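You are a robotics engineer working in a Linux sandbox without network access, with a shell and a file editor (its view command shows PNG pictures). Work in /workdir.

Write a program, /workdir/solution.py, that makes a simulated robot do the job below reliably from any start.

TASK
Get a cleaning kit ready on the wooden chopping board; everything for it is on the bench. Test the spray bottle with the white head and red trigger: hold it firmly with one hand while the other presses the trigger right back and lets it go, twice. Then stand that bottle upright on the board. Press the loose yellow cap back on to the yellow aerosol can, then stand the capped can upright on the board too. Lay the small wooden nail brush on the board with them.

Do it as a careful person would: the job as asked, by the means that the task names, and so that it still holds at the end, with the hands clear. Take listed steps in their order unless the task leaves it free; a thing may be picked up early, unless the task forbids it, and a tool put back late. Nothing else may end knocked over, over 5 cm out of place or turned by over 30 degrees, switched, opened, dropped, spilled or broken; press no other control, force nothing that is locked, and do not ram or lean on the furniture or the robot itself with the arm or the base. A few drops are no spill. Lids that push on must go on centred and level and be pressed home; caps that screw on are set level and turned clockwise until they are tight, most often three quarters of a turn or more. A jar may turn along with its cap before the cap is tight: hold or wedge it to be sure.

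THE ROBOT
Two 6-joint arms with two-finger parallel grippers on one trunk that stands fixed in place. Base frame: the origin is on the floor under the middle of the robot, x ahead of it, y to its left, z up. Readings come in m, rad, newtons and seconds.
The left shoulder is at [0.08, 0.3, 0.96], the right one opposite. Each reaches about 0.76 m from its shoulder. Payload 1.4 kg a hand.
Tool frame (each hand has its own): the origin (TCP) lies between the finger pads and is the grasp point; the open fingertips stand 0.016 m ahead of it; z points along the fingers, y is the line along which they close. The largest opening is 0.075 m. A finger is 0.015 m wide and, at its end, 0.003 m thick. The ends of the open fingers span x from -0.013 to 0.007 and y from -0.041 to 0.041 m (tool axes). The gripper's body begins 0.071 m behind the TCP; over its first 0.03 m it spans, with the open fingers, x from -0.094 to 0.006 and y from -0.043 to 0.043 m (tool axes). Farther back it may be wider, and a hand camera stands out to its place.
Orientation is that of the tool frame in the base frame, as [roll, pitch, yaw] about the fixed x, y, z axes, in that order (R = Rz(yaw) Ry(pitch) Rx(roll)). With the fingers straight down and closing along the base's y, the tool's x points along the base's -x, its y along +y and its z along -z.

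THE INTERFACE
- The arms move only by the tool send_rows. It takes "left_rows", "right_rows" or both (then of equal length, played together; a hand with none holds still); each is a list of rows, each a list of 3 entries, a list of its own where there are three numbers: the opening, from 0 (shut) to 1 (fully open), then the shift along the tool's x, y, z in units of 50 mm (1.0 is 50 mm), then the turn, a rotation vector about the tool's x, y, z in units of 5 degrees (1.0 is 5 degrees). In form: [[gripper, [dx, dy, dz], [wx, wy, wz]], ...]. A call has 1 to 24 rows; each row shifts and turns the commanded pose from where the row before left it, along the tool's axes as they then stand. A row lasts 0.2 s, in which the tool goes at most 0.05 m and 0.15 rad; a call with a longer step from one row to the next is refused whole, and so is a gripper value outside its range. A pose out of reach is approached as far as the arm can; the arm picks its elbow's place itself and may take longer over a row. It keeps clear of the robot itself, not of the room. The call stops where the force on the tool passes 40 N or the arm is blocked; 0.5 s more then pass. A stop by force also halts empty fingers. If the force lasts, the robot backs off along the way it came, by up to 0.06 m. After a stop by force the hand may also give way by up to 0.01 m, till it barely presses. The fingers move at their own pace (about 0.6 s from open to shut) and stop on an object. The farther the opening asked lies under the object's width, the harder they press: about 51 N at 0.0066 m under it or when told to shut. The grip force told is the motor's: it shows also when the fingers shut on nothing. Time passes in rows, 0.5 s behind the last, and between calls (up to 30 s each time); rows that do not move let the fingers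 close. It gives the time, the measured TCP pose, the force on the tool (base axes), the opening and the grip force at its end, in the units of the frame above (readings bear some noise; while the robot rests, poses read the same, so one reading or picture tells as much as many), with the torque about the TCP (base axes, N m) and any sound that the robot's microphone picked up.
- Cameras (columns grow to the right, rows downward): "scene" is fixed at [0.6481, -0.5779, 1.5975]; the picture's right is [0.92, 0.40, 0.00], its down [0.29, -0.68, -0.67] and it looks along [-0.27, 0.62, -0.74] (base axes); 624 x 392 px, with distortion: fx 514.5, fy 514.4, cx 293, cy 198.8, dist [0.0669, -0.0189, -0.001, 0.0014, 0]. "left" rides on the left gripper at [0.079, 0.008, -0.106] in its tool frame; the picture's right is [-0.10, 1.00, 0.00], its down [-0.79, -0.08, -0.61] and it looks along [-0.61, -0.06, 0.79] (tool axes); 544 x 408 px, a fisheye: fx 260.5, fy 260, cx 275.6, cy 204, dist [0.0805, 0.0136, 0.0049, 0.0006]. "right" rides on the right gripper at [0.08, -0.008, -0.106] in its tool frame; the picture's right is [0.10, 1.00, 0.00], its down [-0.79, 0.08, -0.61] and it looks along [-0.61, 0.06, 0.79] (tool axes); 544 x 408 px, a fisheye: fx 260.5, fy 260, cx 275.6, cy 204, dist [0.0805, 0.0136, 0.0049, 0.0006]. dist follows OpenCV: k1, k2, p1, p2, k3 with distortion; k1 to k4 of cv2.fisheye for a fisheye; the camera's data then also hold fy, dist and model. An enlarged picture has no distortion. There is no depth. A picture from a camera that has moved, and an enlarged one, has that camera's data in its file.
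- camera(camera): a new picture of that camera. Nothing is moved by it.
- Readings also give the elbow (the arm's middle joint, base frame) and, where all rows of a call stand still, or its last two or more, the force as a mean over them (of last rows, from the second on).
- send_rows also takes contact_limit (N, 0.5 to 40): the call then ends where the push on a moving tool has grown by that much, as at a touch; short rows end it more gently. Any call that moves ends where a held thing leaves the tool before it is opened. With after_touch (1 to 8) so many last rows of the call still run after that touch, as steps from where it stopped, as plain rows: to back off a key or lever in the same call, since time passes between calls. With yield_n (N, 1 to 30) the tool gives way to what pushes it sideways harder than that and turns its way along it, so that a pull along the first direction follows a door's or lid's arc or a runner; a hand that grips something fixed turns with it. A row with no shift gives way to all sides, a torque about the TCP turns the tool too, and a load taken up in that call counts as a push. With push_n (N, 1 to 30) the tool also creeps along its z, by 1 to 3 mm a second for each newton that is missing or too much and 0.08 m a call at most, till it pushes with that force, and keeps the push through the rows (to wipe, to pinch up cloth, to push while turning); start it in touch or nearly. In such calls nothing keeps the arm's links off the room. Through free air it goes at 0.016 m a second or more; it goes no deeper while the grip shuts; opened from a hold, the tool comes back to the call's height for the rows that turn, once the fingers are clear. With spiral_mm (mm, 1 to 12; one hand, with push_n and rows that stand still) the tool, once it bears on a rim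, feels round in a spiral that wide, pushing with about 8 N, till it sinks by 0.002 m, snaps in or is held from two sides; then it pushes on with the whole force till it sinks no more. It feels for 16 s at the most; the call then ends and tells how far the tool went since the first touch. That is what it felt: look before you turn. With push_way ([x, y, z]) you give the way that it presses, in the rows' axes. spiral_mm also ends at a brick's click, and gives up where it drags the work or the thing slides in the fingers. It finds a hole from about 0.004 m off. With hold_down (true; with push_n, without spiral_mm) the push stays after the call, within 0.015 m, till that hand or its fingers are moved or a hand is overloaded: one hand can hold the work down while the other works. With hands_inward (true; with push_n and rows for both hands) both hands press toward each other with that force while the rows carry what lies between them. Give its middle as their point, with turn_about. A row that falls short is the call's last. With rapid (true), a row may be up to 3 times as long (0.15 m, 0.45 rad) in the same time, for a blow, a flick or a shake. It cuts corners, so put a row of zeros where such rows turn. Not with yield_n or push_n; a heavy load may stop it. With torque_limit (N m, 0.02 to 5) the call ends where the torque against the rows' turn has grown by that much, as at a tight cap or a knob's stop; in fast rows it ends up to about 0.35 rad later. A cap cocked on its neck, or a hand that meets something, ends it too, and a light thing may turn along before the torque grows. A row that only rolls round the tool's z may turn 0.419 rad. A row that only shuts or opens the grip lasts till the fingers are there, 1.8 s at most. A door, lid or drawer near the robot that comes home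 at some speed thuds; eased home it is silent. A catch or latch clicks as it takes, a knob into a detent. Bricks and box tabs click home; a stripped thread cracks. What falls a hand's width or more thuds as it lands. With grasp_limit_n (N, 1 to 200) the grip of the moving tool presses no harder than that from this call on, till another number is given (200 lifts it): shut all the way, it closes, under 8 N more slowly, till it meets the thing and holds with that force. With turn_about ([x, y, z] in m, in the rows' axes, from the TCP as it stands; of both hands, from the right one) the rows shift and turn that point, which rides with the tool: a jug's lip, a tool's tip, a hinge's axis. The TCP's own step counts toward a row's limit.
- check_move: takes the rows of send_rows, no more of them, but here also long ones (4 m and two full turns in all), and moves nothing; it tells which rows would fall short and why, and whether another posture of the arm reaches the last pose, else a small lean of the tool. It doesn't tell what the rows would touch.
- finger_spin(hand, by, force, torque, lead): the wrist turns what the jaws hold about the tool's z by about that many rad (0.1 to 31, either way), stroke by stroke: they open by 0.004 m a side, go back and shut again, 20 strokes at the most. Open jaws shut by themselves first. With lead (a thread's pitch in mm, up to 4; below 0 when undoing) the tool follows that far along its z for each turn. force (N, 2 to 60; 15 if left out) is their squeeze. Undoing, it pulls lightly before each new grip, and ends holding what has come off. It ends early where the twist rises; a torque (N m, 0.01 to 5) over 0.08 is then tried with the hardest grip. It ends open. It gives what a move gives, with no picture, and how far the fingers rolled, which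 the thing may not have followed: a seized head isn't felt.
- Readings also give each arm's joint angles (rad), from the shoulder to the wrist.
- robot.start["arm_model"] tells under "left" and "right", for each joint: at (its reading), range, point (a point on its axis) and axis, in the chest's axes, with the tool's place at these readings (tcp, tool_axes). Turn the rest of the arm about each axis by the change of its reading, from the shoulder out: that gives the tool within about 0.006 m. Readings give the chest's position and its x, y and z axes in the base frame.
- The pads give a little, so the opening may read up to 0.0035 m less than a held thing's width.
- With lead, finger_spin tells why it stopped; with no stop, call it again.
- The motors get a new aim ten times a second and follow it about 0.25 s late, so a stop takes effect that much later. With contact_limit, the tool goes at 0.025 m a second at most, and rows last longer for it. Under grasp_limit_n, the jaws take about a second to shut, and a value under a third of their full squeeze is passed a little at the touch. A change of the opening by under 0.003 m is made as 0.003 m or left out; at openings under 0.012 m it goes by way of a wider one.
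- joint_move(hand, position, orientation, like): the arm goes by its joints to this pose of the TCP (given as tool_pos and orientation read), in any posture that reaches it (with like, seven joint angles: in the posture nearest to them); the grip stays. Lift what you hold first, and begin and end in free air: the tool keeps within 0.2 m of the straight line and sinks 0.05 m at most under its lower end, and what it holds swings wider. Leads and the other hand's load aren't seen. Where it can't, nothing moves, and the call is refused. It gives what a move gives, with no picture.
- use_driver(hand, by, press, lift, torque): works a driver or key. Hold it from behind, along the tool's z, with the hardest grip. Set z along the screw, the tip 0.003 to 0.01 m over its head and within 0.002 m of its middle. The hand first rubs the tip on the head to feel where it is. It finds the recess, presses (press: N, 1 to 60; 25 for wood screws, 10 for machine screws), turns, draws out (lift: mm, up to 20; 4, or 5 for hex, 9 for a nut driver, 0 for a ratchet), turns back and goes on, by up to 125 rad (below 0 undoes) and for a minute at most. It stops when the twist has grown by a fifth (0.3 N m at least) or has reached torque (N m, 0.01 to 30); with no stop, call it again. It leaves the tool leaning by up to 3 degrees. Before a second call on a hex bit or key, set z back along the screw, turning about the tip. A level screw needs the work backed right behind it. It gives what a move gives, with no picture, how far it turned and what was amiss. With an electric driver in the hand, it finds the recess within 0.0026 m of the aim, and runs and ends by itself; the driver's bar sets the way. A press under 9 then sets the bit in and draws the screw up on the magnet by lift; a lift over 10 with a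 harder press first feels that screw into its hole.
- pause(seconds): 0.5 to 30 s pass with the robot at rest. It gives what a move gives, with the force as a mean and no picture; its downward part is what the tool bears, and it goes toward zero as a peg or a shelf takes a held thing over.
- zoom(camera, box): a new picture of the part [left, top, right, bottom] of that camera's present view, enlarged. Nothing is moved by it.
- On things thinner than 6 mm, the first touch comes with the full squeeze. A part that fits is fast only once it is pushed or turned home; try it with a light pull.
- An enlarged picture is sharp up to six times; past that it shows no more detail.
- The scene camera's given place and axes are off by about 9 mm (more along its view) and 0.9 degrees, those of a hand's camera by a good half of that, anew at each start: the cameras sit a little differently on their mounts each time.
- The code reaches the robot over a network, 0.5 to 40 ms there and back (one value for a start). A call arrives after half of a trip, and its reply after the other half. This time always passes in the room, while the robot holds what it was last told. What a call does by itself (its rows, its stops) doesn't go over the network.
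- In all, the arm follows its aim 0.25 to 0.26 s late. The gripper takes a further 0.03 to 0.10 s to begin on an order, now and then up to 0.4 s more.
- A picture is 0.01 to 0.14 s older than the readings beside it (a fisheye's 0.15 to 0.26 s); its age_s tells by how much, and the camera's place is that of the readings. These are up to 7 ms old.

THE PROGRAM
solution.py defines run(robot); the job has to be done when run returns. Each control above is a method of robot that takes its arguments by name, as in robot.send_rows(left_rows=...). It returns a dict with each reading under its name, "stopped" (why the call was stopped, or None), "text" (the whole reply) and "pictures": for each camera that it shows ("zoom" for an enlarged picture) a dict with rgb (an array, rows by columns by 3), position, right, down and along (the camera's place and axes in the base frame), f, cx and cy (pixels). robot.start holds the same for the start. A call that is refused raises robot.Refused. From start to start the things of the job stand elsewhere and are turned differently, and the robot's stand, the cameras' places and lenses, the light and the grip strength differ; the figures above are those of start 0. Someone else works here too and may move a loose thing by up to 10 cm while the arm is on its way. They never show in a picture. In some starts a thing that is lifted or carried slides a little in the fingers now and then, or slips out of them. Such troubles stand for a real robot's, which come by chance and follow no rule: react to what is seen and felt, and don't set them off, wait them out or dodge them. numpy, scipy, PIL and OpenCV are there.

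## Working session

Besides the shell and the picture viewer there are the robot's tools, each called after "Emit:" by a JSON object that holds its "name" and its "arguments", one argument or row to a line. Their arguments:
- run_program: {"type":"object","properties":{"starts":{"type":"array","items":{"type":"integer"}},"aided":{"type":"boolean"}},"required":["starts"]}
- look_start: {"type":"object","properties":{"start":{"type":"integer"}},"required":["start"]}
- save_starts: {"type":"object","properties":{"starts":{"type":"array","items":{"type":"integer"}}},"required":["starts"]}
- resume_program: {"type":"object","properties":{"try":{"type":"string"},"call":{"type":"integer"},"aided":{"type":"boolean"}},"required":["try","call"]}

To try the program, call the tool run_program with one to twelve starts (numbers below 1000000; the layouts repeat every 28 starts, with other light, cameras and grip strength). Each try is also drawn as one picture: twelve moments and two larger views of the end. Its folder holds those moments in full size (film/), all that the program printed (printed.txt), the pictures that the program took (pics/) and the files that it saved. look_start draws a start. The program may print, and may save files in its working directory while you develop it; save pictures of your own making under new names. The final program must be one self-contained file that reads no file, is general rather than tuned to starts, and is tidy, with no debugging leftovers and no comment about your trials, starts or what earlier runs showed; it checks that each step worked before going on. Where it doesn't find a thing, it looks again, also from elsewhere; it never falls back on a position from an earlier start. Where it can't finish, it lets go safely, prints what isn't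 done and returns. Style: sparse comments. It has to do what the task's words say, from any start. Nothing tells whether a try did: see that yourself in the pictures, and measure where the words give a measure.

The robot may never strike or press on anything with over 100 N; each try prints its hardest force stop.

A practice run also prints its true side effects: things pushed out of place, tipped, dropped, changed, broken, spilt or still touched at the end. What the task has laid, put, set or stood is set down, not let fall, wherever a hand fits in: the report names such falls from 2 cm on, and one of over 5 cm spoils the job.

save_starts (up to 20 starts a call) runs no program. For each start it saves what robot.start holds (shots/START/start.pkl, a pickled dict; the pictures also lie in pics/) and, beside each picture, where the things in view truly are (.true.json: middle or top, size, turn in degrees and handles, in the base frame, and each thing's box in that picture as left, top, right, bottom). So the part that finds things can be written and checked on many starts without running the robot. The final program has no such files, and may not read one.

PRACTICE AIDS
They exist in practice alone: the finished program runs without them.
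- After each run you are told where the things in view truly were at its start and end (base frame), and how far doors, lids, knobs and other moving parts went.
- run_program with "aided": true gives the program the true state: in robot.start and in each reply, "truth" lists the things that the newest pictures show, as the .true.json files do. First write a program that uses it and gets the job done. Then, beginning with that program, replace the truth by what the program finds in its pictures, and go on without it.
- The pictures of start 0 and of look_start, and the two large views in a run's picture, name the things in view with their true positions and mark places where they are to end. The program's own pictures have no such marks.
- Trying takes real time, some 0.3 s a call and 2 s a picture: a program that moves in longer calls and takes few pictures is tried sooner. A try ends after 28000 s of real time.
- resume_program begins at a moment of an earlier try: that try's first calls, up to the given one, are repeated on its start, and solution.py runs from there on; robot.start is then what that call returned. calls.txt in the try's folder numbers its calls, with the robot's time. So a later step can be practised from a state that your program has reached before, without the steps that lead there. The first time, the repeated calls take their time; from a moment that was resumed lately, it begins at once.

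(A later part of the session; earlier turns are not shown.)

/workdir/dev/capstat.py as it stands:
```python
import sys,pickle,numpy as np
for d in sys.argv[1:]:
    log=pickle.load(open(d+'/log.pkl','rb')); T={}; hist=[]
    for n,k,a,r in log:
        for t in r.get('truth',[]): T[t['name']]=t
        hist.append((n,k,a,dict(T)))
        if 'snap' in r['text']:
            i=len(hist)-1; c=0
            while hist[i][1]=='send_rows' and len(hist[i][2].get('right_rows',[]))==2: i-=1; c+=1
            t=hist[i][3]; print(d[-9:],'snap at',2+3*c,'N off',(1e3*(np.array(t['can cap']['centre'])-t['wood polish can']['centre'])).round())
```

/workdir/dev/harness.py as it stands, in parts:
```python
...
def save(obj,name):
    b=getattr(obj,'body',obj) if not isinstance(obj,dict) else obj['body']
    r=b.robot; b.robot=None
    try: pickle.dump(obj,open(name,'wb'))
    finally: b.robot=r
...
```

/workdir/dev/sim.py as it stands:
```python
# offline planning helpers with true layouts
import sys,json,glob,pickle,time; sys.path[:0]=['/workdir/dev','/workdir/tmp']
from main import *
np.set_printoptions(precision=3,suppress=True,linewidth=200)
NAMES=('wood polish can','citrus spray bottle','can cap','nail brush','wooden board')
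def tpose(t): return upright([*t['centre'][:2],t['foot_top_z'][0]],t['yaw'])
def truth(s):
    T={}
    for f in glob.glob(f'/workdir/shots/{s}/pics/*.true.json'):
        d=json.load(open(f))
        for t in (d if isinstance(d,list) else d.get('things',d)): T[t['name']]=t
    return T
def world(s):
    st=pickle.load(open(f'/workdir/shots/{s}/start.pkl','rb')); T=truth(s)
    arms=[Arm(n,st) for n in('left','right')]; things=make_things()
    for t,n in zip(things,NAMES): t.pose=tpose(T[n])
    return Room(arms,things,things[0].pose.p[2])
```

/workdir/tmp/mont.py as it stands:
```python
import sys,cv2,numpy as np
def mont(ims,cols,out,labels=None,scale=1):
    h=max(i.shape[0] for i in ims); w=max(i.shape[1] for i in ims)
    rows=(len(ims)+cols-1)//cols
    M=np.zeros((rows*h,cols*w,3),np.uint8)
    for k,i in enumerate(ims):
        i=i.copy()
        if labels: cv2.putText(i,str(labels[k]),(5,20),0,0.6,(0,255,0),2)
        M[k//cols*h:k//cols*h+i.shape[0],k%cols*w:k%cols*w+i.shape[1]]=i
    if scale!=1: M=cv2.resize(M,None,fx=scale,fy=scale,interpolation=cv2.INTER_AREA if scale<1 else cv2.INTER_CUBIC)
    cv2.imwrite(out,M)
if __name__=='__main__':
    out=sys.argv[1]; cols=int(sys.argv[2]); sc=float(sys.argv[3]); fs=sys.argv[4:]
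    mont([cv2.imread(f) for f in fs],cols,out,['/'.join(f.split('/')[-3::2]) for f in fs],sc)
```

Emit:
{"name": "run_program", "arguments": {
  "starts": [121,120,118],
  "aided": true
}}

```text
start 121: the program ran to its end; ended at 248 s after 271 calls; force stops 0; side effects: none; picture: runs/026_start121/film.png
truly, at the start (base frame, m): citrus spray bottle middle [0.575, -0.144, 0.966], turned 4.0 degrees; citrus spray trigger middle [0.559, -0.145, 1.064], turned to -0.0 degrees (shut 0.0, open 19.0); board top [0.524, 0.069, 0.889], turned -85.0 degrees; wood polish can middle [0.479, -0.12, 0.976], turned 110.0 degrees; nail brush middle [0.447, 0.278, 0.884], turned 165.0 degrees; can cap middle [0.494, -0.229, 0.887], turned -86.0 degrees; bench left drawer middle [0.58, 0.333, 0.742], slid to 0.0 (shut 0.0, open 0.32); wooden board middle [0.524, 0.069, 0.878], turned -85.0 degrees; wood polish button middle [0.479, -0.12, 1.095], slid to -0.0 (shut 0.0, open 0.003); bench middle drawer middle [0.61, -0.116, 0.742], slid to 0.0 (shut 0.0, open 0.32); wooden spoon middle [0.586, -0.544, 0.874], turned -86.0 degrees; spray head middle [0.587, -0.143, 0.996], turned 4.0 degrees; lot card middle [0.769, -0.366, 0.867], turned -97.0 degrees; dinner plate middle [0.765, 0.22, 0.879], turned -86.0 degrees; bench right drawer middle [0.64, -0.565, 0.742], slid to 0.0 (shut 0.0, open 0.32)
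truly, at the end (base frame, m): citrus spray bottle middle [0.536, 0.056, 0.988], turned 1.0 degrees; citrus spray trigger middle [0.52, 0.056, 1.086], turned to -0.0 degrees (shut 0.0, open 19.0); board top [0.524, 0.069, 0.889], turned -85.0 degrees; wood polish can middle [0.489, -0.016, 0.998], turned 135.0 degrees; nail brush middle [0.526, 0.165, 0.906], turned -174.0 degrees; can cap middle [0.489, -0.016, 1.112], turned -50.0 degrees; spray head middle [0.547, 0.057, 1.018], turned 1.0 degrees; wooden board middle [0.524, 0.069, 0.878], turned -85.0 degrees
truly, parts that move: citrus spray trigger turns from 0 (shut) to 19 (open) degrees: -0 at the start, -0 to 19 on the way, -0 at the end; bench left drawer slides from 0 (shut) to 320 (open) mm: 0 at the start, 0 to 0 on the way, 0 at the end; wood polish button slides from 0 (shut) to 3 (open) mm: -0 at the start, -0 to -0 on the way, -0 at the end; bench middle drawer slides from 0 (shut) to 320 (open) mm: 0 at the start, 0 to 0 on the way, 0 at the end; bench right drawer slides from 0 (shut) to 320 (open) mm: 0 at the start, 0 to 0 on the way, 0 at the end
he hands clear 265 243.0
  271 check_kit: | BOARD s0.70 n322 d1.8 m0 e[-1 1 -0] y-0  (can 0.68/488 tle 0.67/333 ush 0.66/114)
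DONE 271 247.6
real 420

start 120: the program ran to its end; ended at 275 s after 301 calls; force stops 0; side effects: none; picture: runs/026_start120/film.png
truly, at the start (base frame, m): citrus spray bottle middle [0.614, -0.146, 0.954], turned 1.0 degrees; citrus spray trigger middle [0.598, -0.147, 1.052], turned to -0.0 degrees (shut 0.0, open 19.0); board top [0.57, 0.134, 0.877], turned -83.0 degrees; wood polish can middle [0.559, -0.067, 0.964], turned 164.0 degrees; nail brush middle [0.563, 0.335, 0.872], turned 3.0 degrees; can cap middle [0.53, -0.228, 0.875], turned -89.0 degrees; wooden board middle [0.57, 0.134, 0.866], turned -83.0 degrees; bench left drawer middle [0.639, 0.33, 0.73], slid to 0.0 (shut 0.0, open 0.32); wooden spoon middle [0.607, -0.546, 0.862], turned -89.0 degrees; spray head middle [0.625, -0.146, 0.984], turned 1.0 degrees; wood polish button middle [0.559, -0.067, 1.083], slid to -0.0 (shut 0.0, open 0.003); bench middle drawer middle [0.65, -0.12, 0.73], slid to 0.0 (shut 0.0, open 0.32); bench right drawer middle [0.661, -0.57, 0.73], slid to 0.0 (shut 0.0, open 0.32); lot card middle [0.798, -0.377, 0.855], turned -100.0 degrees; dinner plate middle [0.819, 0.209, 0.867], turned -89.0 degrees
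truly, at the end (base frame, m): citrus spray bottle middle [0.597, 0.068, 0.976], turned 58.0 degrees; citrus spray trigger middle [0.589, 0.055, 1.074], turned to -0.0 degrees (shut 0.0, open 19.0); board top [0.57, 0.134, 0.877], turned -83.0 degrees; wood polish can middle [0.532, 0.098, 0.986], turned 172.0 degrees; nail brush middle [0.556, 0.221, 0.894], turned 4.0 degrees; can cap middle [0.532, 0.098, 1.1], turned -79.0 degrees; spray head middle [0.603, 0.078, 1.006], turned 58.0 degrees; wooden board middle [0.57, 0.134, 0.866], turned -83.0 degrees
truly, parts that move: citrus spray trigger turns from 0 (shut) to 19 (open) degrees: -0 at the start, -0 to 19 on the way, -0 at the end; bench left drawer slides from 0 (shut) to 320 (open) mm: 0 at the start, 0 to 0 on the way, 0 at the end; wood polish button slides from 0 (shut) to 3 (open) mm: -0 at the start, -0 to -0 on the way, -0 at the end; bench middle drawer slides from 0 (shut) to 320 (open) mm: 0 at the start, 0 to 0 on the way, 0 at the end; bench right drawer slides from 0 (shut) to 320 (open) mm: 0 at the start, 0 to 0 on the way, 0 at the end; spray starch button slides from 0 (shut) to 3 (open) mm: -0 at the start, -0 to -0 on the way, -0 at the end
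he hands clear 295 270.8
  301 check_kit: | BOARD s0.89 n327 d2.0 m1 e[-1 -0 -1] y0  (can 0.62/490 tle 0.59/411 ush 0.53/110)
DONE 301 275.0
real 466

start 118: the program ran to its end; ended at 264 s after 282 calls; force stops 0; side effects: none; picture: runs/026_start118/film.png
truly, at the start (base frame, m): citrus spray bottle middle [0.617, -0.156, 0.961], turned -3.0 degrees; citrus spray trigger middle [0.601, -0.155, 1.059], turned to -0.0 degrees (shut 0.0, open 19.0); board top [0.579, 0.144, 0.883], turned -113.0 degrees; wood polish can middle [0.491, -0.075, 0.971], turned -6.0 degrees; nail brush middle [0.547, 0.387, 0.878], turned -49.0 degrees; can cap middle [0.527, -0.231, 0.881], turned -93.0 degrees; wooden board middle [0.579, 0.144, 0.872], turned -113.0 degrees; wood polish button middle [0.491, -0.075, 1.089], slid to -0.0 (shut 0.0, open 0.003); bench left drawer middle [0.68, 0.316, 0.736], slid to 0.0 (shut 0.0, open 0.32); wooden spoon middle [0.579, -0.555, 0.869], turned -93.0 degrees; spray head middle [0.629, -0.157, 0.991], turned -3.0 degrees; bench middle drawer middle [0.655, -0.133, 0.736], slid to 0.0 (shut 0.0, open 0.32); bench right drawer middle [0.631, -0.582, 0.736], slid to 0.0 (shut 0.0, open 0.32); lot card middle [0.783, -0.4, 0.862], turned -104.0 degrees
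truly, at the end (base frame, m): citrus spray bottle middle [0.526, 0.116, 0.983], turned 51.0 degrees; citrus spray trigger middle [0.516, 0.104, 1.081], turned to -0.0 degrees (shut 0.0, open 19.0); board top [0.579, 0.144, 0.883], turned -113.0 degrees; wood polish can middle [0.586, 0.053, 0.993], turned 25.0 degrees; nail brush middle [0.593, 0.236, 0.9], turned -21.0 degrees; spray head middle [0.534, 0.125, 1.013], turned 51.0 degrees; can cap middle [0.586, 0.053, 1.107], turned -45.0 degrees; wooden board middle [0.579, 0.144, 0.872], turned -113.0 degrees
truly, parts that move: citrus spray trigger turns from 0 (shut) to 19 (open) degrees: -0 at the start, -0 to 19 on the way, -0 at the end; wood polish button slides from 0 (shut) to 3 (open) mm: -0 at the start, -0 to -0 on the way, -0 at the end; bench left drawer slides from 0 (shut) to 320 (open) mm: 0 at the start, 0 to 0 on the way, 0 at the end; bench middle drawer slides from 0 (shut) to 320 (open) mm: 0 at the start, 0 to 0 on the way, 0 at the end; bench right drawer slides from 0 (shut) to 320 (open) mm: 0 at the start, 0 to 0 on the way, 0 at the end
the hands clear 276 258.9
  282 check_kit: | BOARD s0.90 n263 d2.0 m1 e[-1 -0 -1] y0  (can 0.47/257 tle 0.44/586 ush 0.80/90)
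DONE 282 263.3
real 449
```

```bash
cd /workdir && python3 dev/slips.py runs/0[12]*_start* 2>&1 | tail -30; cat > solution.py <<'E'
import pickle
def run(robot):
    s=robot.start
    print(s['stopped'], [l for l in s['text'].split('\n') if not l.startswith(('left_','chest'))])
    for i in range(3):
        r=robot.camera(camera='scene')
        print(r.get('t'),[(t['centre'],t['yaw'],t.get('tilt')) for t in r['truth'] if t['name']=='citrus spray bottle'])
        robot.pause(seconds=.5)
E
```

```text
018_start60 sh can@50 +6s [-2  8 -1] w55 h32 tilt0 | bottle@108 +36s [ 2 -8 -4] w52 h39 tilt3 | an cap@149 +10s [1 9 0] w55 h251 tilt0 | sh can@205 +12s [  4 -12  -2] w55 h37 tilt2
018_start61 sh can@54 +9s [ 0 11  0] w55 h23 tilt1 | bottle@82 +7s [9 4 2] w52 h45 tilt0
018_start64 bottle@96 +6s [ 2  9 -3] w52 h48 tilt1
018_start65 sh can@54 +9s [ 2  8 -2] w55 h19 tilt1 | sh can@209 +12s [ 1 -7  0] w55 h14 tilt2
018_start67 bottle@118 +45s [-4  2 -6] w52 h22 tilt1
018_start69 sh can@54 +9s [ 0  5 -9] w55 h12 tilt1 | bottle@78 +3s [  0   1 -18] w49 h8 tilt13 | bottle@132 +41s [ 2 -8 -2] w52 h42 tilt2 | sh can@225 +16s [ 2 -5 -5] w55 h41 tilt1
021_start70 bottle@87 +8s [-5 -8 -2] w52 h49 tilt1 | bottle@113 +41s [13 -4 -2] w52 h46 tilt1 | sh can@211 +12s [-5 -4 -3] w55 h40 tilt4
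021_start71 sh can@58 +11s [-2 -7 -1] w55 h25 tilt1 | bottle@90 +8s [-3  7 -2] w52 h40 tilt1 | an cap@171 +16s [-2 -7 -2] w55 h219 tilt1 | sh can@227 +16s [-5  9  0] w55 h64 tilt1
021_start72 sh can@51 +6s [-1 -5 -6] w55 h67 tilt1 | sh can@59 +11s [-3 -8  0] w55 h15 tilt1 | bottle@87 +6s [ 0  9 -2] w52 h50 tilt0 | bottle@117 +40s [ 0  8 -6] w52 h43 tilt3
021_start73 bottle@91 +9s [-5 -2 -4] w52 h48 tilt4
021_start75 sh can@221 +16s [ 6  1 -4] w55 h46 tilt1
021_start76 sh can@54 +9s [ 1  9 -1] w55 h32 tilt1 | bottle@86 +8s [ 1 -7  6] w52 h49 tilt1 | bottle@112 +39s [  5  -3 -10] w52 h37 tilt2 | an cap@154 +12s [1 8 0] w55 h252 tilt0
021_start77 bottle@86 +6s [-3  6 -3] w53 h49 tilt1 | sh can@218 +15s [-5  6 -3] w56 h46 tilt0 |  brush@256 +7s [  4  29 -41] w0 h0 tilt0
021_start79 bottle@86 +8s [ 3 10 -4] w52 h49 tilt1 | bottle@109 +40s [-11  -1   3] w52 h45 tilt1 | sh can@251 +17s [-2  6 -4] w55 h23 tilt0
022_start101 sh can@272 +16s [-1  1 -8] w55 h39 tilt1
022_start104 sh can@54 +8s [ 1 10 -1] w55 h21 tilt1 | bottle@101 +6s [ 0 -7 -3] w53 h18 tilt9 | bottle@105 +10s [-2 -6  6] w53 h56 tilt1
022_start109 sh can@51 +6s [ -7  10 -50] w56 h3 tilt7 | sh can@55 +11s [ -9 -60 -55] w0 h0 tilt0 | sh can@117 +24s [-1 -6 -5] w55 h1 tilt1 | bottle@174 +41s [-4  6 -4] w52 h23 tilt1
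022_start85 sh can@243 +20s [-3  7 -3] w55 h22 tilt0
022_start88 sh can@50 +6s [-1  7 -2] w55 h21 tilt1 | bottle@94 +9s [ -2 -14   2] w52 h53 tilt1
022_start89 sh can@54 +9s [ 1 10 -2] w55 h23 tilt1
023_start102 sh can@211 +14s [ 4 -4 -4] w55 h49 tilt1
023_start104 sh can@54 +8s [ 0  8 -7] w55 h17 tilt0 | bottle@91 +9s [  3 -11   0] w53 h54 tilt1 | an cap@157 +12s [1 8 0] w55 h252 tilt1 | sh can@209 +9s [ 1 -7 -3] w55 h27 tilt1
023_start82 bottle@87 +9s [ -3 -11  -1] w53 h55 tilt1
023_start84 sh can@46 +3s [-13  -4 -58] w54 h0 tilt1 | sh can@68 +6s [-1  1 -7] w55 h14 tilt0
023_start88 sh can@54 +8s [ 1  9 -1] w55 h17 tilt1 | bottle@91 +9s [ -2 -11   3] w52 h54 tilt1 | bottle@116 +39s [ 9 -4 -7] w52 h34 tilt3 | an cap@161 +12s [1 8 1] w55 h249 tilt0
023_start89 sh can@54 +9s [ 0 11  0] w55 h23 tilt0 | bottle@86 +9s [11  1 -1] w52 h53 tilt1 | sh can@203 +9s [ 2 -7 -2] w55 h19 tilt1 | sh can@216 +18s [ 3 -6  1] w55 h22 tilt0
023_start92 sh can@46 +2s [-1  1 -8] w55 h10 tilt1 | bottle@86 +6s [ 2  7 -3] w52 h41 tilt2 |  brush@257 +7s [ -8  64 -51] w0 h1 tilt90
026_start120 bottle@84 +2s [-17  -1 -52] w38 h1 tilt1 | bottle@115 +8s [ 0 11 -4] w52 h53 tilt1 | sh can@244 +18s [-2  7 -4] w55 h46 tilt1
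026_start121 sh can@58 +11s [ 3  8 -3] w55 h24 tilt1 | bottle@90 +8s [ 5 -5 -1] w52 h53 tilt1 | sh can@216 +16s [ 5 -8 -1] w55 h48 tilt0
{'wood polish can': 126, 'can cap': 51, 'nail brush': 43, 'citrus spray bottle': 47}
```

Emit:
{"name": "resume_program", "arguments": {
  "try": "025_start121",
  "call": 86,
  "aided": true
}}

```text
start 121: the program ran to its end; ended at 97 s after 6 calls; force stops 0; side effects: citrus spray tipped; picture: runs/027_start121/film.png
truly, at the start (base frame, m): citrus spray bottle middle [0.575, -0.144, 0.966], turned 4.0 degrees; citrus spray trigger middle [0.559, -0.145, 1.064], turned to -0.0 degrees (shut 0.0, open 19.0); board top [0.524, 0.069, 0.889], turned -85.0 degrees; wood polish can middle [0.479, -0.12, 0.976], turned 110.0 degrees; nail brush middle [0.447, 0.278, 0.884], turned 165.0 degrees; can cap middle [0.494, -0.229, 0.887], turned -86.0 degrees; bench left drawer middle [0.58, 0.333, 0.742], slid to 0.0 (shut 0.0, open 0.32); wooden board middle [0.524, 0.069, 0.878], turned -85.0 degrees; wood polish button middle [0.479, -0.12, 1.095], slid to -0.0 (shut 0.0, open 0.003); bench middle drawer middle [0.61, -0.116, 0.742], slid to 0.0 (shut 0.0, open 0.32); wooden spoon middle [0.586, -0.544, 0.874], turned -86.0 degrees; spray head middle [0.587, -0.143, 0.996], turned 4.0 degrees; lot card middle [0.769, -0.366, 0.867], turned -97.0 degrees; dinner plate middle [0.765, 0.22, 0.879], turned -86.0 degrees; bench right drawer middle [0.64, -0.565, 0.742], slid to 0.0 (shut 0.0, open 0.32)
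truly, at the end (base frame, m): citrus spray bottle middle [0.649, 0.023, 0.901], turned 14.0 degrees; citrus spray trigger middle [0.611, 0.115, 0.907], turned to -0.0 degrees (shut 0.0, open 19.0); board top [0.523, 0.069, 0.889], turned -85.0 degrees; wood polish can middle [0.492, -0.415, 0.976], turned 71.0 degrees; nail brush middle [0.447, 0.278, 0.884], turned 165.0 degrees; wooden board middle [0.523, 0.069, 0.878], turned -85.0 degrees; can cap middle [0.494, -0.229, 0.887], turned -86.0 degrees; spray head middle [0.652, 0.055, 0.896], turned 14.0 degrees; slate middle [0.782, -0.03, 0.871], turned -86.0 degrees; bench middle drawer middle [0.61, -0.116, 0.742], slid to 0.0 (shut 0.0, open 0.32); wood polish button middle [0.493, -0.414, 1.095], slid to -0.0 (shut 0.0, open 0.003); dinner plate middle [0.765, 0.22, 0.879], turned -86.0 degrees; lot card middle [0.769, -0.366, 0.867], turned -97.0 degrees; lot sticker middle [0.963, -0.158, 0.911], turned -83.0 degrees
truly, parts that move: citrus spray trigger turns from 0 (shut) to 19 (open) degrees: -0 at the start, -0 to -0 on the way, -0 at the end; bench left drawer slides from 0 (shut) to 320 (open) mm: 0 at the start, 0 to 0 on the way, 0 at the end; wood polish button slides from 0 (shut) to 3 (open) mm: -0 at the start, -0 to -0 on the way, -0 at the end; bench middle drawer slides from 0 (shut) to 320 (open) mm: 0 at the start, 0 to 0 on the way, 0 at the end; bench right drawer slides from 0 (shut) to 320 (open) mm: 0 at the start, 0 to 0 on the way, 0 at the end
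stopped in row 6 (right hand): the held thing left the tool; the commanded pose is now the measured one ['t: 94.3', 'right_tool_pos: [0.5356, -0.0694, 1.0596]', 'right_orientation: [-2.918, 1.51, -2.414]', 'right_contact_force: [0.2, -0.1, 1.5]', 'right_ft_torque: [-0.06, 0.07, 0.04]', 'right_gripper_width: 0.0298', 'right_grip_force: 0.1', 'right_joint angles: [0.429, 0.157, 0.0, 2.073, -0.6, 1.497, -0.017]', 'right_elbow: [0.1159, -0.274, 1.221]', "right joints allow a turn about the tool's z of: [1.92, -1.92]", 'stopped in row 6 (right hand): the held thing left the tool; the commanded pose is now the measured one']
None [([0.561, -0.087, 0.974], 30.0, 19)]
None [([0.638, 0.026, 0.909], 5.0, 89)]
None [([0.649, 0.023, 0.901], 14.0, 90)]
```

```bash
cd /workdir && sed -n '/== lay the nail/,$p' runs/026_start118/out.txt | cut -c1-220; echo; sed -n '/== test the/,/== stand the bottle/p' runs/026_start120/out.txt | cut -c1-200; python3 dev/capstat.py runs/026_* 2>&1 | tail; cat dev/show.py | head -50
```

```text
== lay the nail brush on the board 232 225.2
  236 go<take<put_on_board:  (can 0.49/239 tle 0.54/391 ush 0.59/114 ard 0.79/279)
  241 take<put_on_board: | NAIL BRUSH s0.82 n104 d2.1 m3 e[0 -2 -1] y0  (can 0.50/239 tle 0.54/325 ard 0.80/268)
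  244 take<put_on_board: | NAIL BRUSH s0.36 n58 d2.5 m2 e[-1 -3 -0] y-2  (can 0.00/0 tle 0.68/106 ard 0.57/105)
  251 take<put_on_board: | NAIL BRUSH* s0.76 n47 d2.6 m1 e[-0 -2 -0] y-0 tilt 1/0  (can 0.50/260 tle 0.56/424 ard 0.76/186)
  256 put_on_board: | BOARD s0.83 n197 d2.7 m1 e[-0 -0 -1] y0  (can 0.50/266 tle 0.47/437)
  261 go<set_down<put_on_board: | NAIL BRUSH* s0.75 n34 d2.6 m1 e[-0 -2 -1] y-0 tilt 1/1  (can 0.49/273 tle 0.48/472 ard 0.78/201)
  266 set_down<put_on_board: | NAIL BRUSH* s0.64 n50 d2.5 m2 e[-0 -1 -0] y1 tilt 1/1  (can 0.48/245 tle 0.42/373 ard 0.70/228)
  276 set_down<put_on_board: | NAIL BRUSH s0.59 n104 d2.0 m1 e[1 -1 -2] y0  (can 0.48/245 tle 0.46/464 ard 0.74/242)
== check the kit with the hands clear 276 258.9
  282 check_kit: | BOARD s0.90 n263 d2.0 m1 e[-1 -0 -1] y0  (can 0.47/257 tle 0.44/586 ush 0.80/90)
DONE 282 263.3
real 449

== test the spray bottle 33 29.2
  37 go<take<make_way<test_bottle:  (can 0.58/439 tle 0.62/368 cap 0.77/77 ush 0.61/74 ard 0.84/242)
  41 take<make_way<test_bottle: | CAN s0.69 n437 d1.8 m2 e[2 2 -2]  (tle 0.69/233 cap 0.73/62 ush 0.10/28 ard 0.74/186)
  44 take<make_way<test_bottle: | CAN s0.70 n95 d2.0 m0 e[2 2 -2]  (tle 0.70/97 cap 0.00/0 ush 0.00/0 ard 0.39/53)
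  50 take<make_way<test_bottle: | CAN* s0.71 n202 d2.0 m2 e[1 1 -1] tilt 2/1  (tle 0.58/194 cap 0.72/62 ush 0.00/0 ard 0.72/136)
  54 go<set_down<make_way<test_bottle: | CAN* s0.75 n212 d2.0 m2 e[2 2 0] tilt 2/1  (tle 0.71/292 cap 0.52/26 ush 0.00/0 ard 0.80/176)
  58 go<set_down<make_way<test_bottle: | CAN* s0.79 n188 d2.3 m1 e[2 2 1] tilt 1/1  (tle 0.63/564 cap 0.78/78 ush 0.00/0 ard 0.86/153)
  62 set_down<make_way<test_bottle: | CAN* s0.67 n211 d2.3 m1 e[2 2 -0] tilt 0/1  (tle 0.59/553 cap 0.78/66 ush 0.00/0 ard 0.81/93)
  70 set_down<make_way<test_bottle: | CAN s0.73 n382 d2.0 m3 e[2 2 -2]  (tle 0.64/586 cap 0.81/87 ush 0.00/0 ard 0.81/93)
  74 go<take<test_bottle:  (can 0.57/226 tle 0.66/444 cap 0.70/62 ush 0.00/0 ard 0.83/133)
  78 take<test_bottle: | SPRAY BOTTLE s0.71 n575 d1.6 m2 e[1 1 -2] y0  (can 0.54/144 cap 0.76/88 ush 0.00/0 ard 0.89/154)
  81 take<test_bottle: | SPRAY BOTTLE s0.64 n183 d1.8 m2 e[3 2 -2] y1  (can 0.00/0 cap 0.39/11 ush 0.00/0 ard 0.63/34)
   !! 84 ['stopped in row 5 (right hand): the held thing left the tool; the commanded pose is now the measured one']
Trying again: the spray bottle slipped out of the fingers.
      search spray bottle (0.14,) True [-0.023 -0.006 -0.   ] e[1 -0 -1] y-2
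  93 look_for_missing<recover: | SPRAY BOTTLE s0.11 n588 d6.0 m23 e[1 -0 -1] y-2  (can 0.59/364 cap 0.83/124 ush 0.62/74 ard 0.79/279)
      search spray bottle (0.14,) True [0. 0. 0.] e[1 -0 -1] y-2
  97 go<take<test_bottle:  (can 0.66/311 tle 0.63/528 cap 0.79/78 ush 0.57/47 ard 0.80/228)
  101 take<test_bottle: | SPRAY BOTTLE s0.70 n574 d1.5 m3 e[2 2 -1] y0  (can 0.64/198 cap 0.74/93 ush 0.00/0 ard 0.87/159)
  104 take<test_bottle: | SPRAY BOTTLE s0.65 n188 d1.8 m1 e[2 3 -1] y1  (can 0.00/0 cap 0.38/13 ush 0.00/0 ard 0.68/42)
  110 take<test_bottle: | SPRAY BOTTLE* s0.61 n401 d2.0 m3 e[3 2 -2] y0 tilt 1/1  (can 0.16/34 cap 0.63/40 ush 0.00/0 ard 0.88/128)
  114 go<test_bottle: | SPRAY BOTTLE* s0.61 n392 d1.9 m3 e[3 0 -3] y-1 tilt 3/2  (can 0.53/135 cap 0.67/46 ush 0.00/0 ard 0.81/143)
  118 test_bottle: | SPRAY BOTTLE* s0.58 n322 d1.8 m0 e[4 -0 -3] y0 tilt 1/1  (can 0.57/145 cap 0.60/62 ush 0.54/19 ard 0.84/118)
  121 go<test_bottle:  (can 0.57/151 cap 0.64/62 ush 0.51/17 ard 0.73/69)
  124 go<test_bottle:  (can 0.73/175 cap 0.68/60 ush 0.51/17 ard 0.46/28)
  126 test_bottle: | SPRAY BOTTLE* s0.69 n202 d2.1 m3 e[2 -1 -1] y1 tilt 1/1  (can 0.51/93 cap 0.00/0 ush 0.00/0 ard 0.00/0)
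   !! 130 ['heard: click']
   !! 132 ['heard: click']
== stand the bottle on the board 136 137.9
_start118 snap at 17 N off [  0.   0. 115.]
_start120 snap at 14 N off [  0.   0. 115.]
_start121 snap at 14 N off [  0.   0. 115.]
# show.py thing size run:n ...   draws the fit (green) and the expectation (red) on the pictures of a look
from diag import *
from mont import mont
from pd import draw
np.set_printoptions(precision=3,suppress=True,linewidth=200)
from sim import tpose
def get(J,name): return next(t for t in (J.can,J.bottle,J.cap,J.brush,J.board) if name in t.name)
def rundir(r): return r if '/' in r else sorted(glob.glob(f'/workdir/runs/{r}' if '_' in r else f'/workdir/runs/*_start{r}'))[-1]
def state(a):
    r,n=a.split(':'); s=load(rundir(r),f's{int(n):04d}.pkl'); J=s['J']; s['after']={t.name:t.pose for t in J.room.things}
    for t in J.room.things: t.pose=s['before'].get(t.name,t.pose)
    return s,J
if __name__=='__main__':
    ims=[];L=[]; size=int(sys.argv[2])
    for a in sys.argv[3:]:
        s,J=state(a); t=get(J,sys.argv[1]); vs=s['close'] if t.name in s['targets'] else s['views']
        f=J.eyes.track(t,vs)
        for g in J.eyes.sights(t,vs): ims.append(draw(g,t,f.pose,size,border=40,more=[t.pose])); L.append(f'{a} {f.support:.2f}')
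    mont(ims,min(len(ims),1700//size),'tmp/m0.png',L)
def fresh(J):
    for t,n in zip((J.can,J.bottle,J.cap,J.brush,J.board),make_things()):
        for k in('tumble','middle','leeway','squeeze'): setattr(t,k,getattr(n,k))
        if not hasattr(t,'blur'): t.blur=0
        if not hasattr(t,'seen_at'): t.seen_at=t.pose
```

View /workdir/runs/025_start120/film.png

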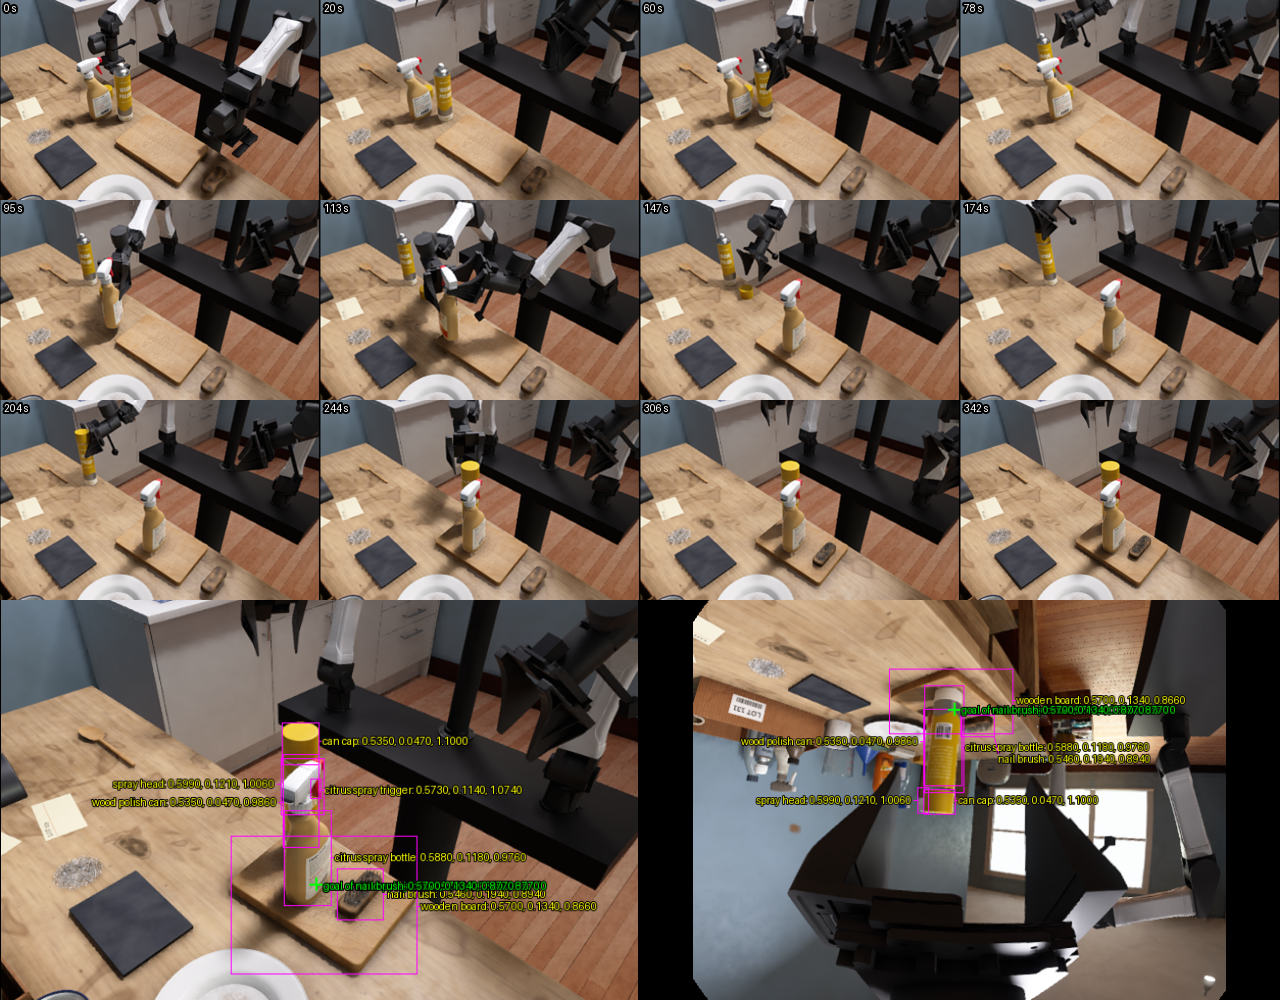

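```bash
cd /workdir && awk '$1>262' runs/025_start120/calls.txt | awk '{printf "%s:%s:%s ", $1,$2,substr($4,1,1)}'; ls runs/025_start120/pics/*.png | tail -66 | xargs -n1 basename | tr '\n' ' '; cat dev/mont.py
```

```text
263:252.5:z 264:252.5:z 265:254.8:s 266:254.8:c 267:254.9:z 268:256.7:s 269:257.8:s 270:259.4:s 271:259.4:c 272:259.4:c 273:259.5:z 274:259.5:z 275:261.1:s 276:261.1:c 277:261.1:c 278:261.2:z 279:261.2:z 280:263.4:s 281:264.5:s 282:266.2:s 283:268.3:s 284:269.9:s 285:272.4:s 286:273.7:s 287:273.7:c 288:273.8:c 289:273.8:z 290:273.9:z 291:276.3:s 292:278.2:s 293:278.2:c 294:278.3:c 295:280.3:s 296:280.3:c 297:280.4:c 298:280.4:z 299:280.4:z 300:282.8:s 301:283.5:s 302:285.2:s 303:286.4:s 304:287.9:s 305:287.9:c 306:287.9:c 307:288.0:z 308:288.0:z 309:289.6:s 310:289.6:c 311:289.6:c 312:289.7:z 313:289.7:z 314:292.3:s 315:292.3:c 316:292.4:c 317:292.5:z 318:292.5:z 319:294.6:s 320:295.7:s 321:296.8:s 322:298.3:s 323:300.5:s 324:302.0:s 325:302.0:c 326:302.0:c 327:302.1:z 328:302.1:z 329:305.5:s 330:306.9:s 331:306.9:c 332:306.9:c 333:307.0:z 334:307.0:z 335:309.4:s 336:311.3:s 337:311.3:c 338:311.4:c 339:313.8:s 340:313.8:c 341:313.9:c 342:314.0:z 343:314.0:z 344:317.2:s 345:318.3:s 346:318.3:c 347:318.4:c 348:318.4:z 349:318.4:z 350:320.8:s 351:322.9:s 352:322.9:c 353:323.0:c 354:325.1:s 355:325.1:c 356:325.2:c 357:325.3:z 358:325.3:z 359:328.5:s 360:329.6:s 361:329.6:c 362:329.7:c 363:329.8:z 364:329.8:z 365:334.4:s 366:336.1:s 367:336.1:c 368:336.2:c 369:336.3:z 370:336.3:z 371:340.5:s 372:342.2:s 373:342.2:c 374:342.3:c 375:342.4:z 376:342.4:z 301_left.png 302_right.png 303_zoom.png 304_zoom.png 306_left.png 307_right.png 308_zoom.png 309_zoom.png 318_left.png 319_right.png 320_zoom.png 321_zoom.png 324_left.png 325_right.png 327_left.png 328_right.png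 329_zoom.png 330_zoom.png 337_left.png 338_right.png 339_zoom.png 340_zoom.png 342_left.png 343_right.png 344_zoom.png 345_zoom.png 347_left.png 348_right.png 349_zoom.png 350_zoom.png 357_left.png 358_right.png 359_zoom.png 360_zoom.png 364_left.png 365_right.png 366_zoom.png 367_zoom.png 370_left.png 371_right.png 373_left.png 374_right.png 375_zoom.png 376_zoom.png 379_left.png 380_right.png 381_zoom.png 382_zoom.png 386_left.png 387_right.png 389_left.png 390_right.png 391_zoom.png 392_zoom.png 395_left.png 396_right.png 397_zoom.png 398_zoom.png 401_left.png 402_right.png 403_zoom.png 404_zoom.png 408_left.png 409_right.png 410_zoom.png 411_zoom.png cat: dev/mont.py: No such file or directory
```

```bash
cd /workdir && cat > tmp/mm.py <<'E'
import sys
from PIL import Image,ImageDraw
d=sys.argv[1]; size=int(sys.argv[2]); fs=sys.argv[3:]; n=1600//size
import glob
W=Image.new('RGB',(n*size,((len(fs)-1)//n+1)*size*3//4))
for i,f in enumerate(fs):
    p=glob.glob(f'runs/{d}/pics/{f}_*.png')[0]
    im=Image.open(p).convert('RGB').rotate(180); im.thumbnail((size,size*3//4)); ImageDraw.Draw(im).text((3,3),f,fill=(0,255,0)); W.paste(im,((i%n)*size,(i//n)*size*3//4))
W.save('tmp/m0.png')
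E
python3 tmp/mm.py 025_start120 400 357 358 364 365 373 374 379 380 389 390 395 396 401 402 408 409
```

```text
(no output)
```

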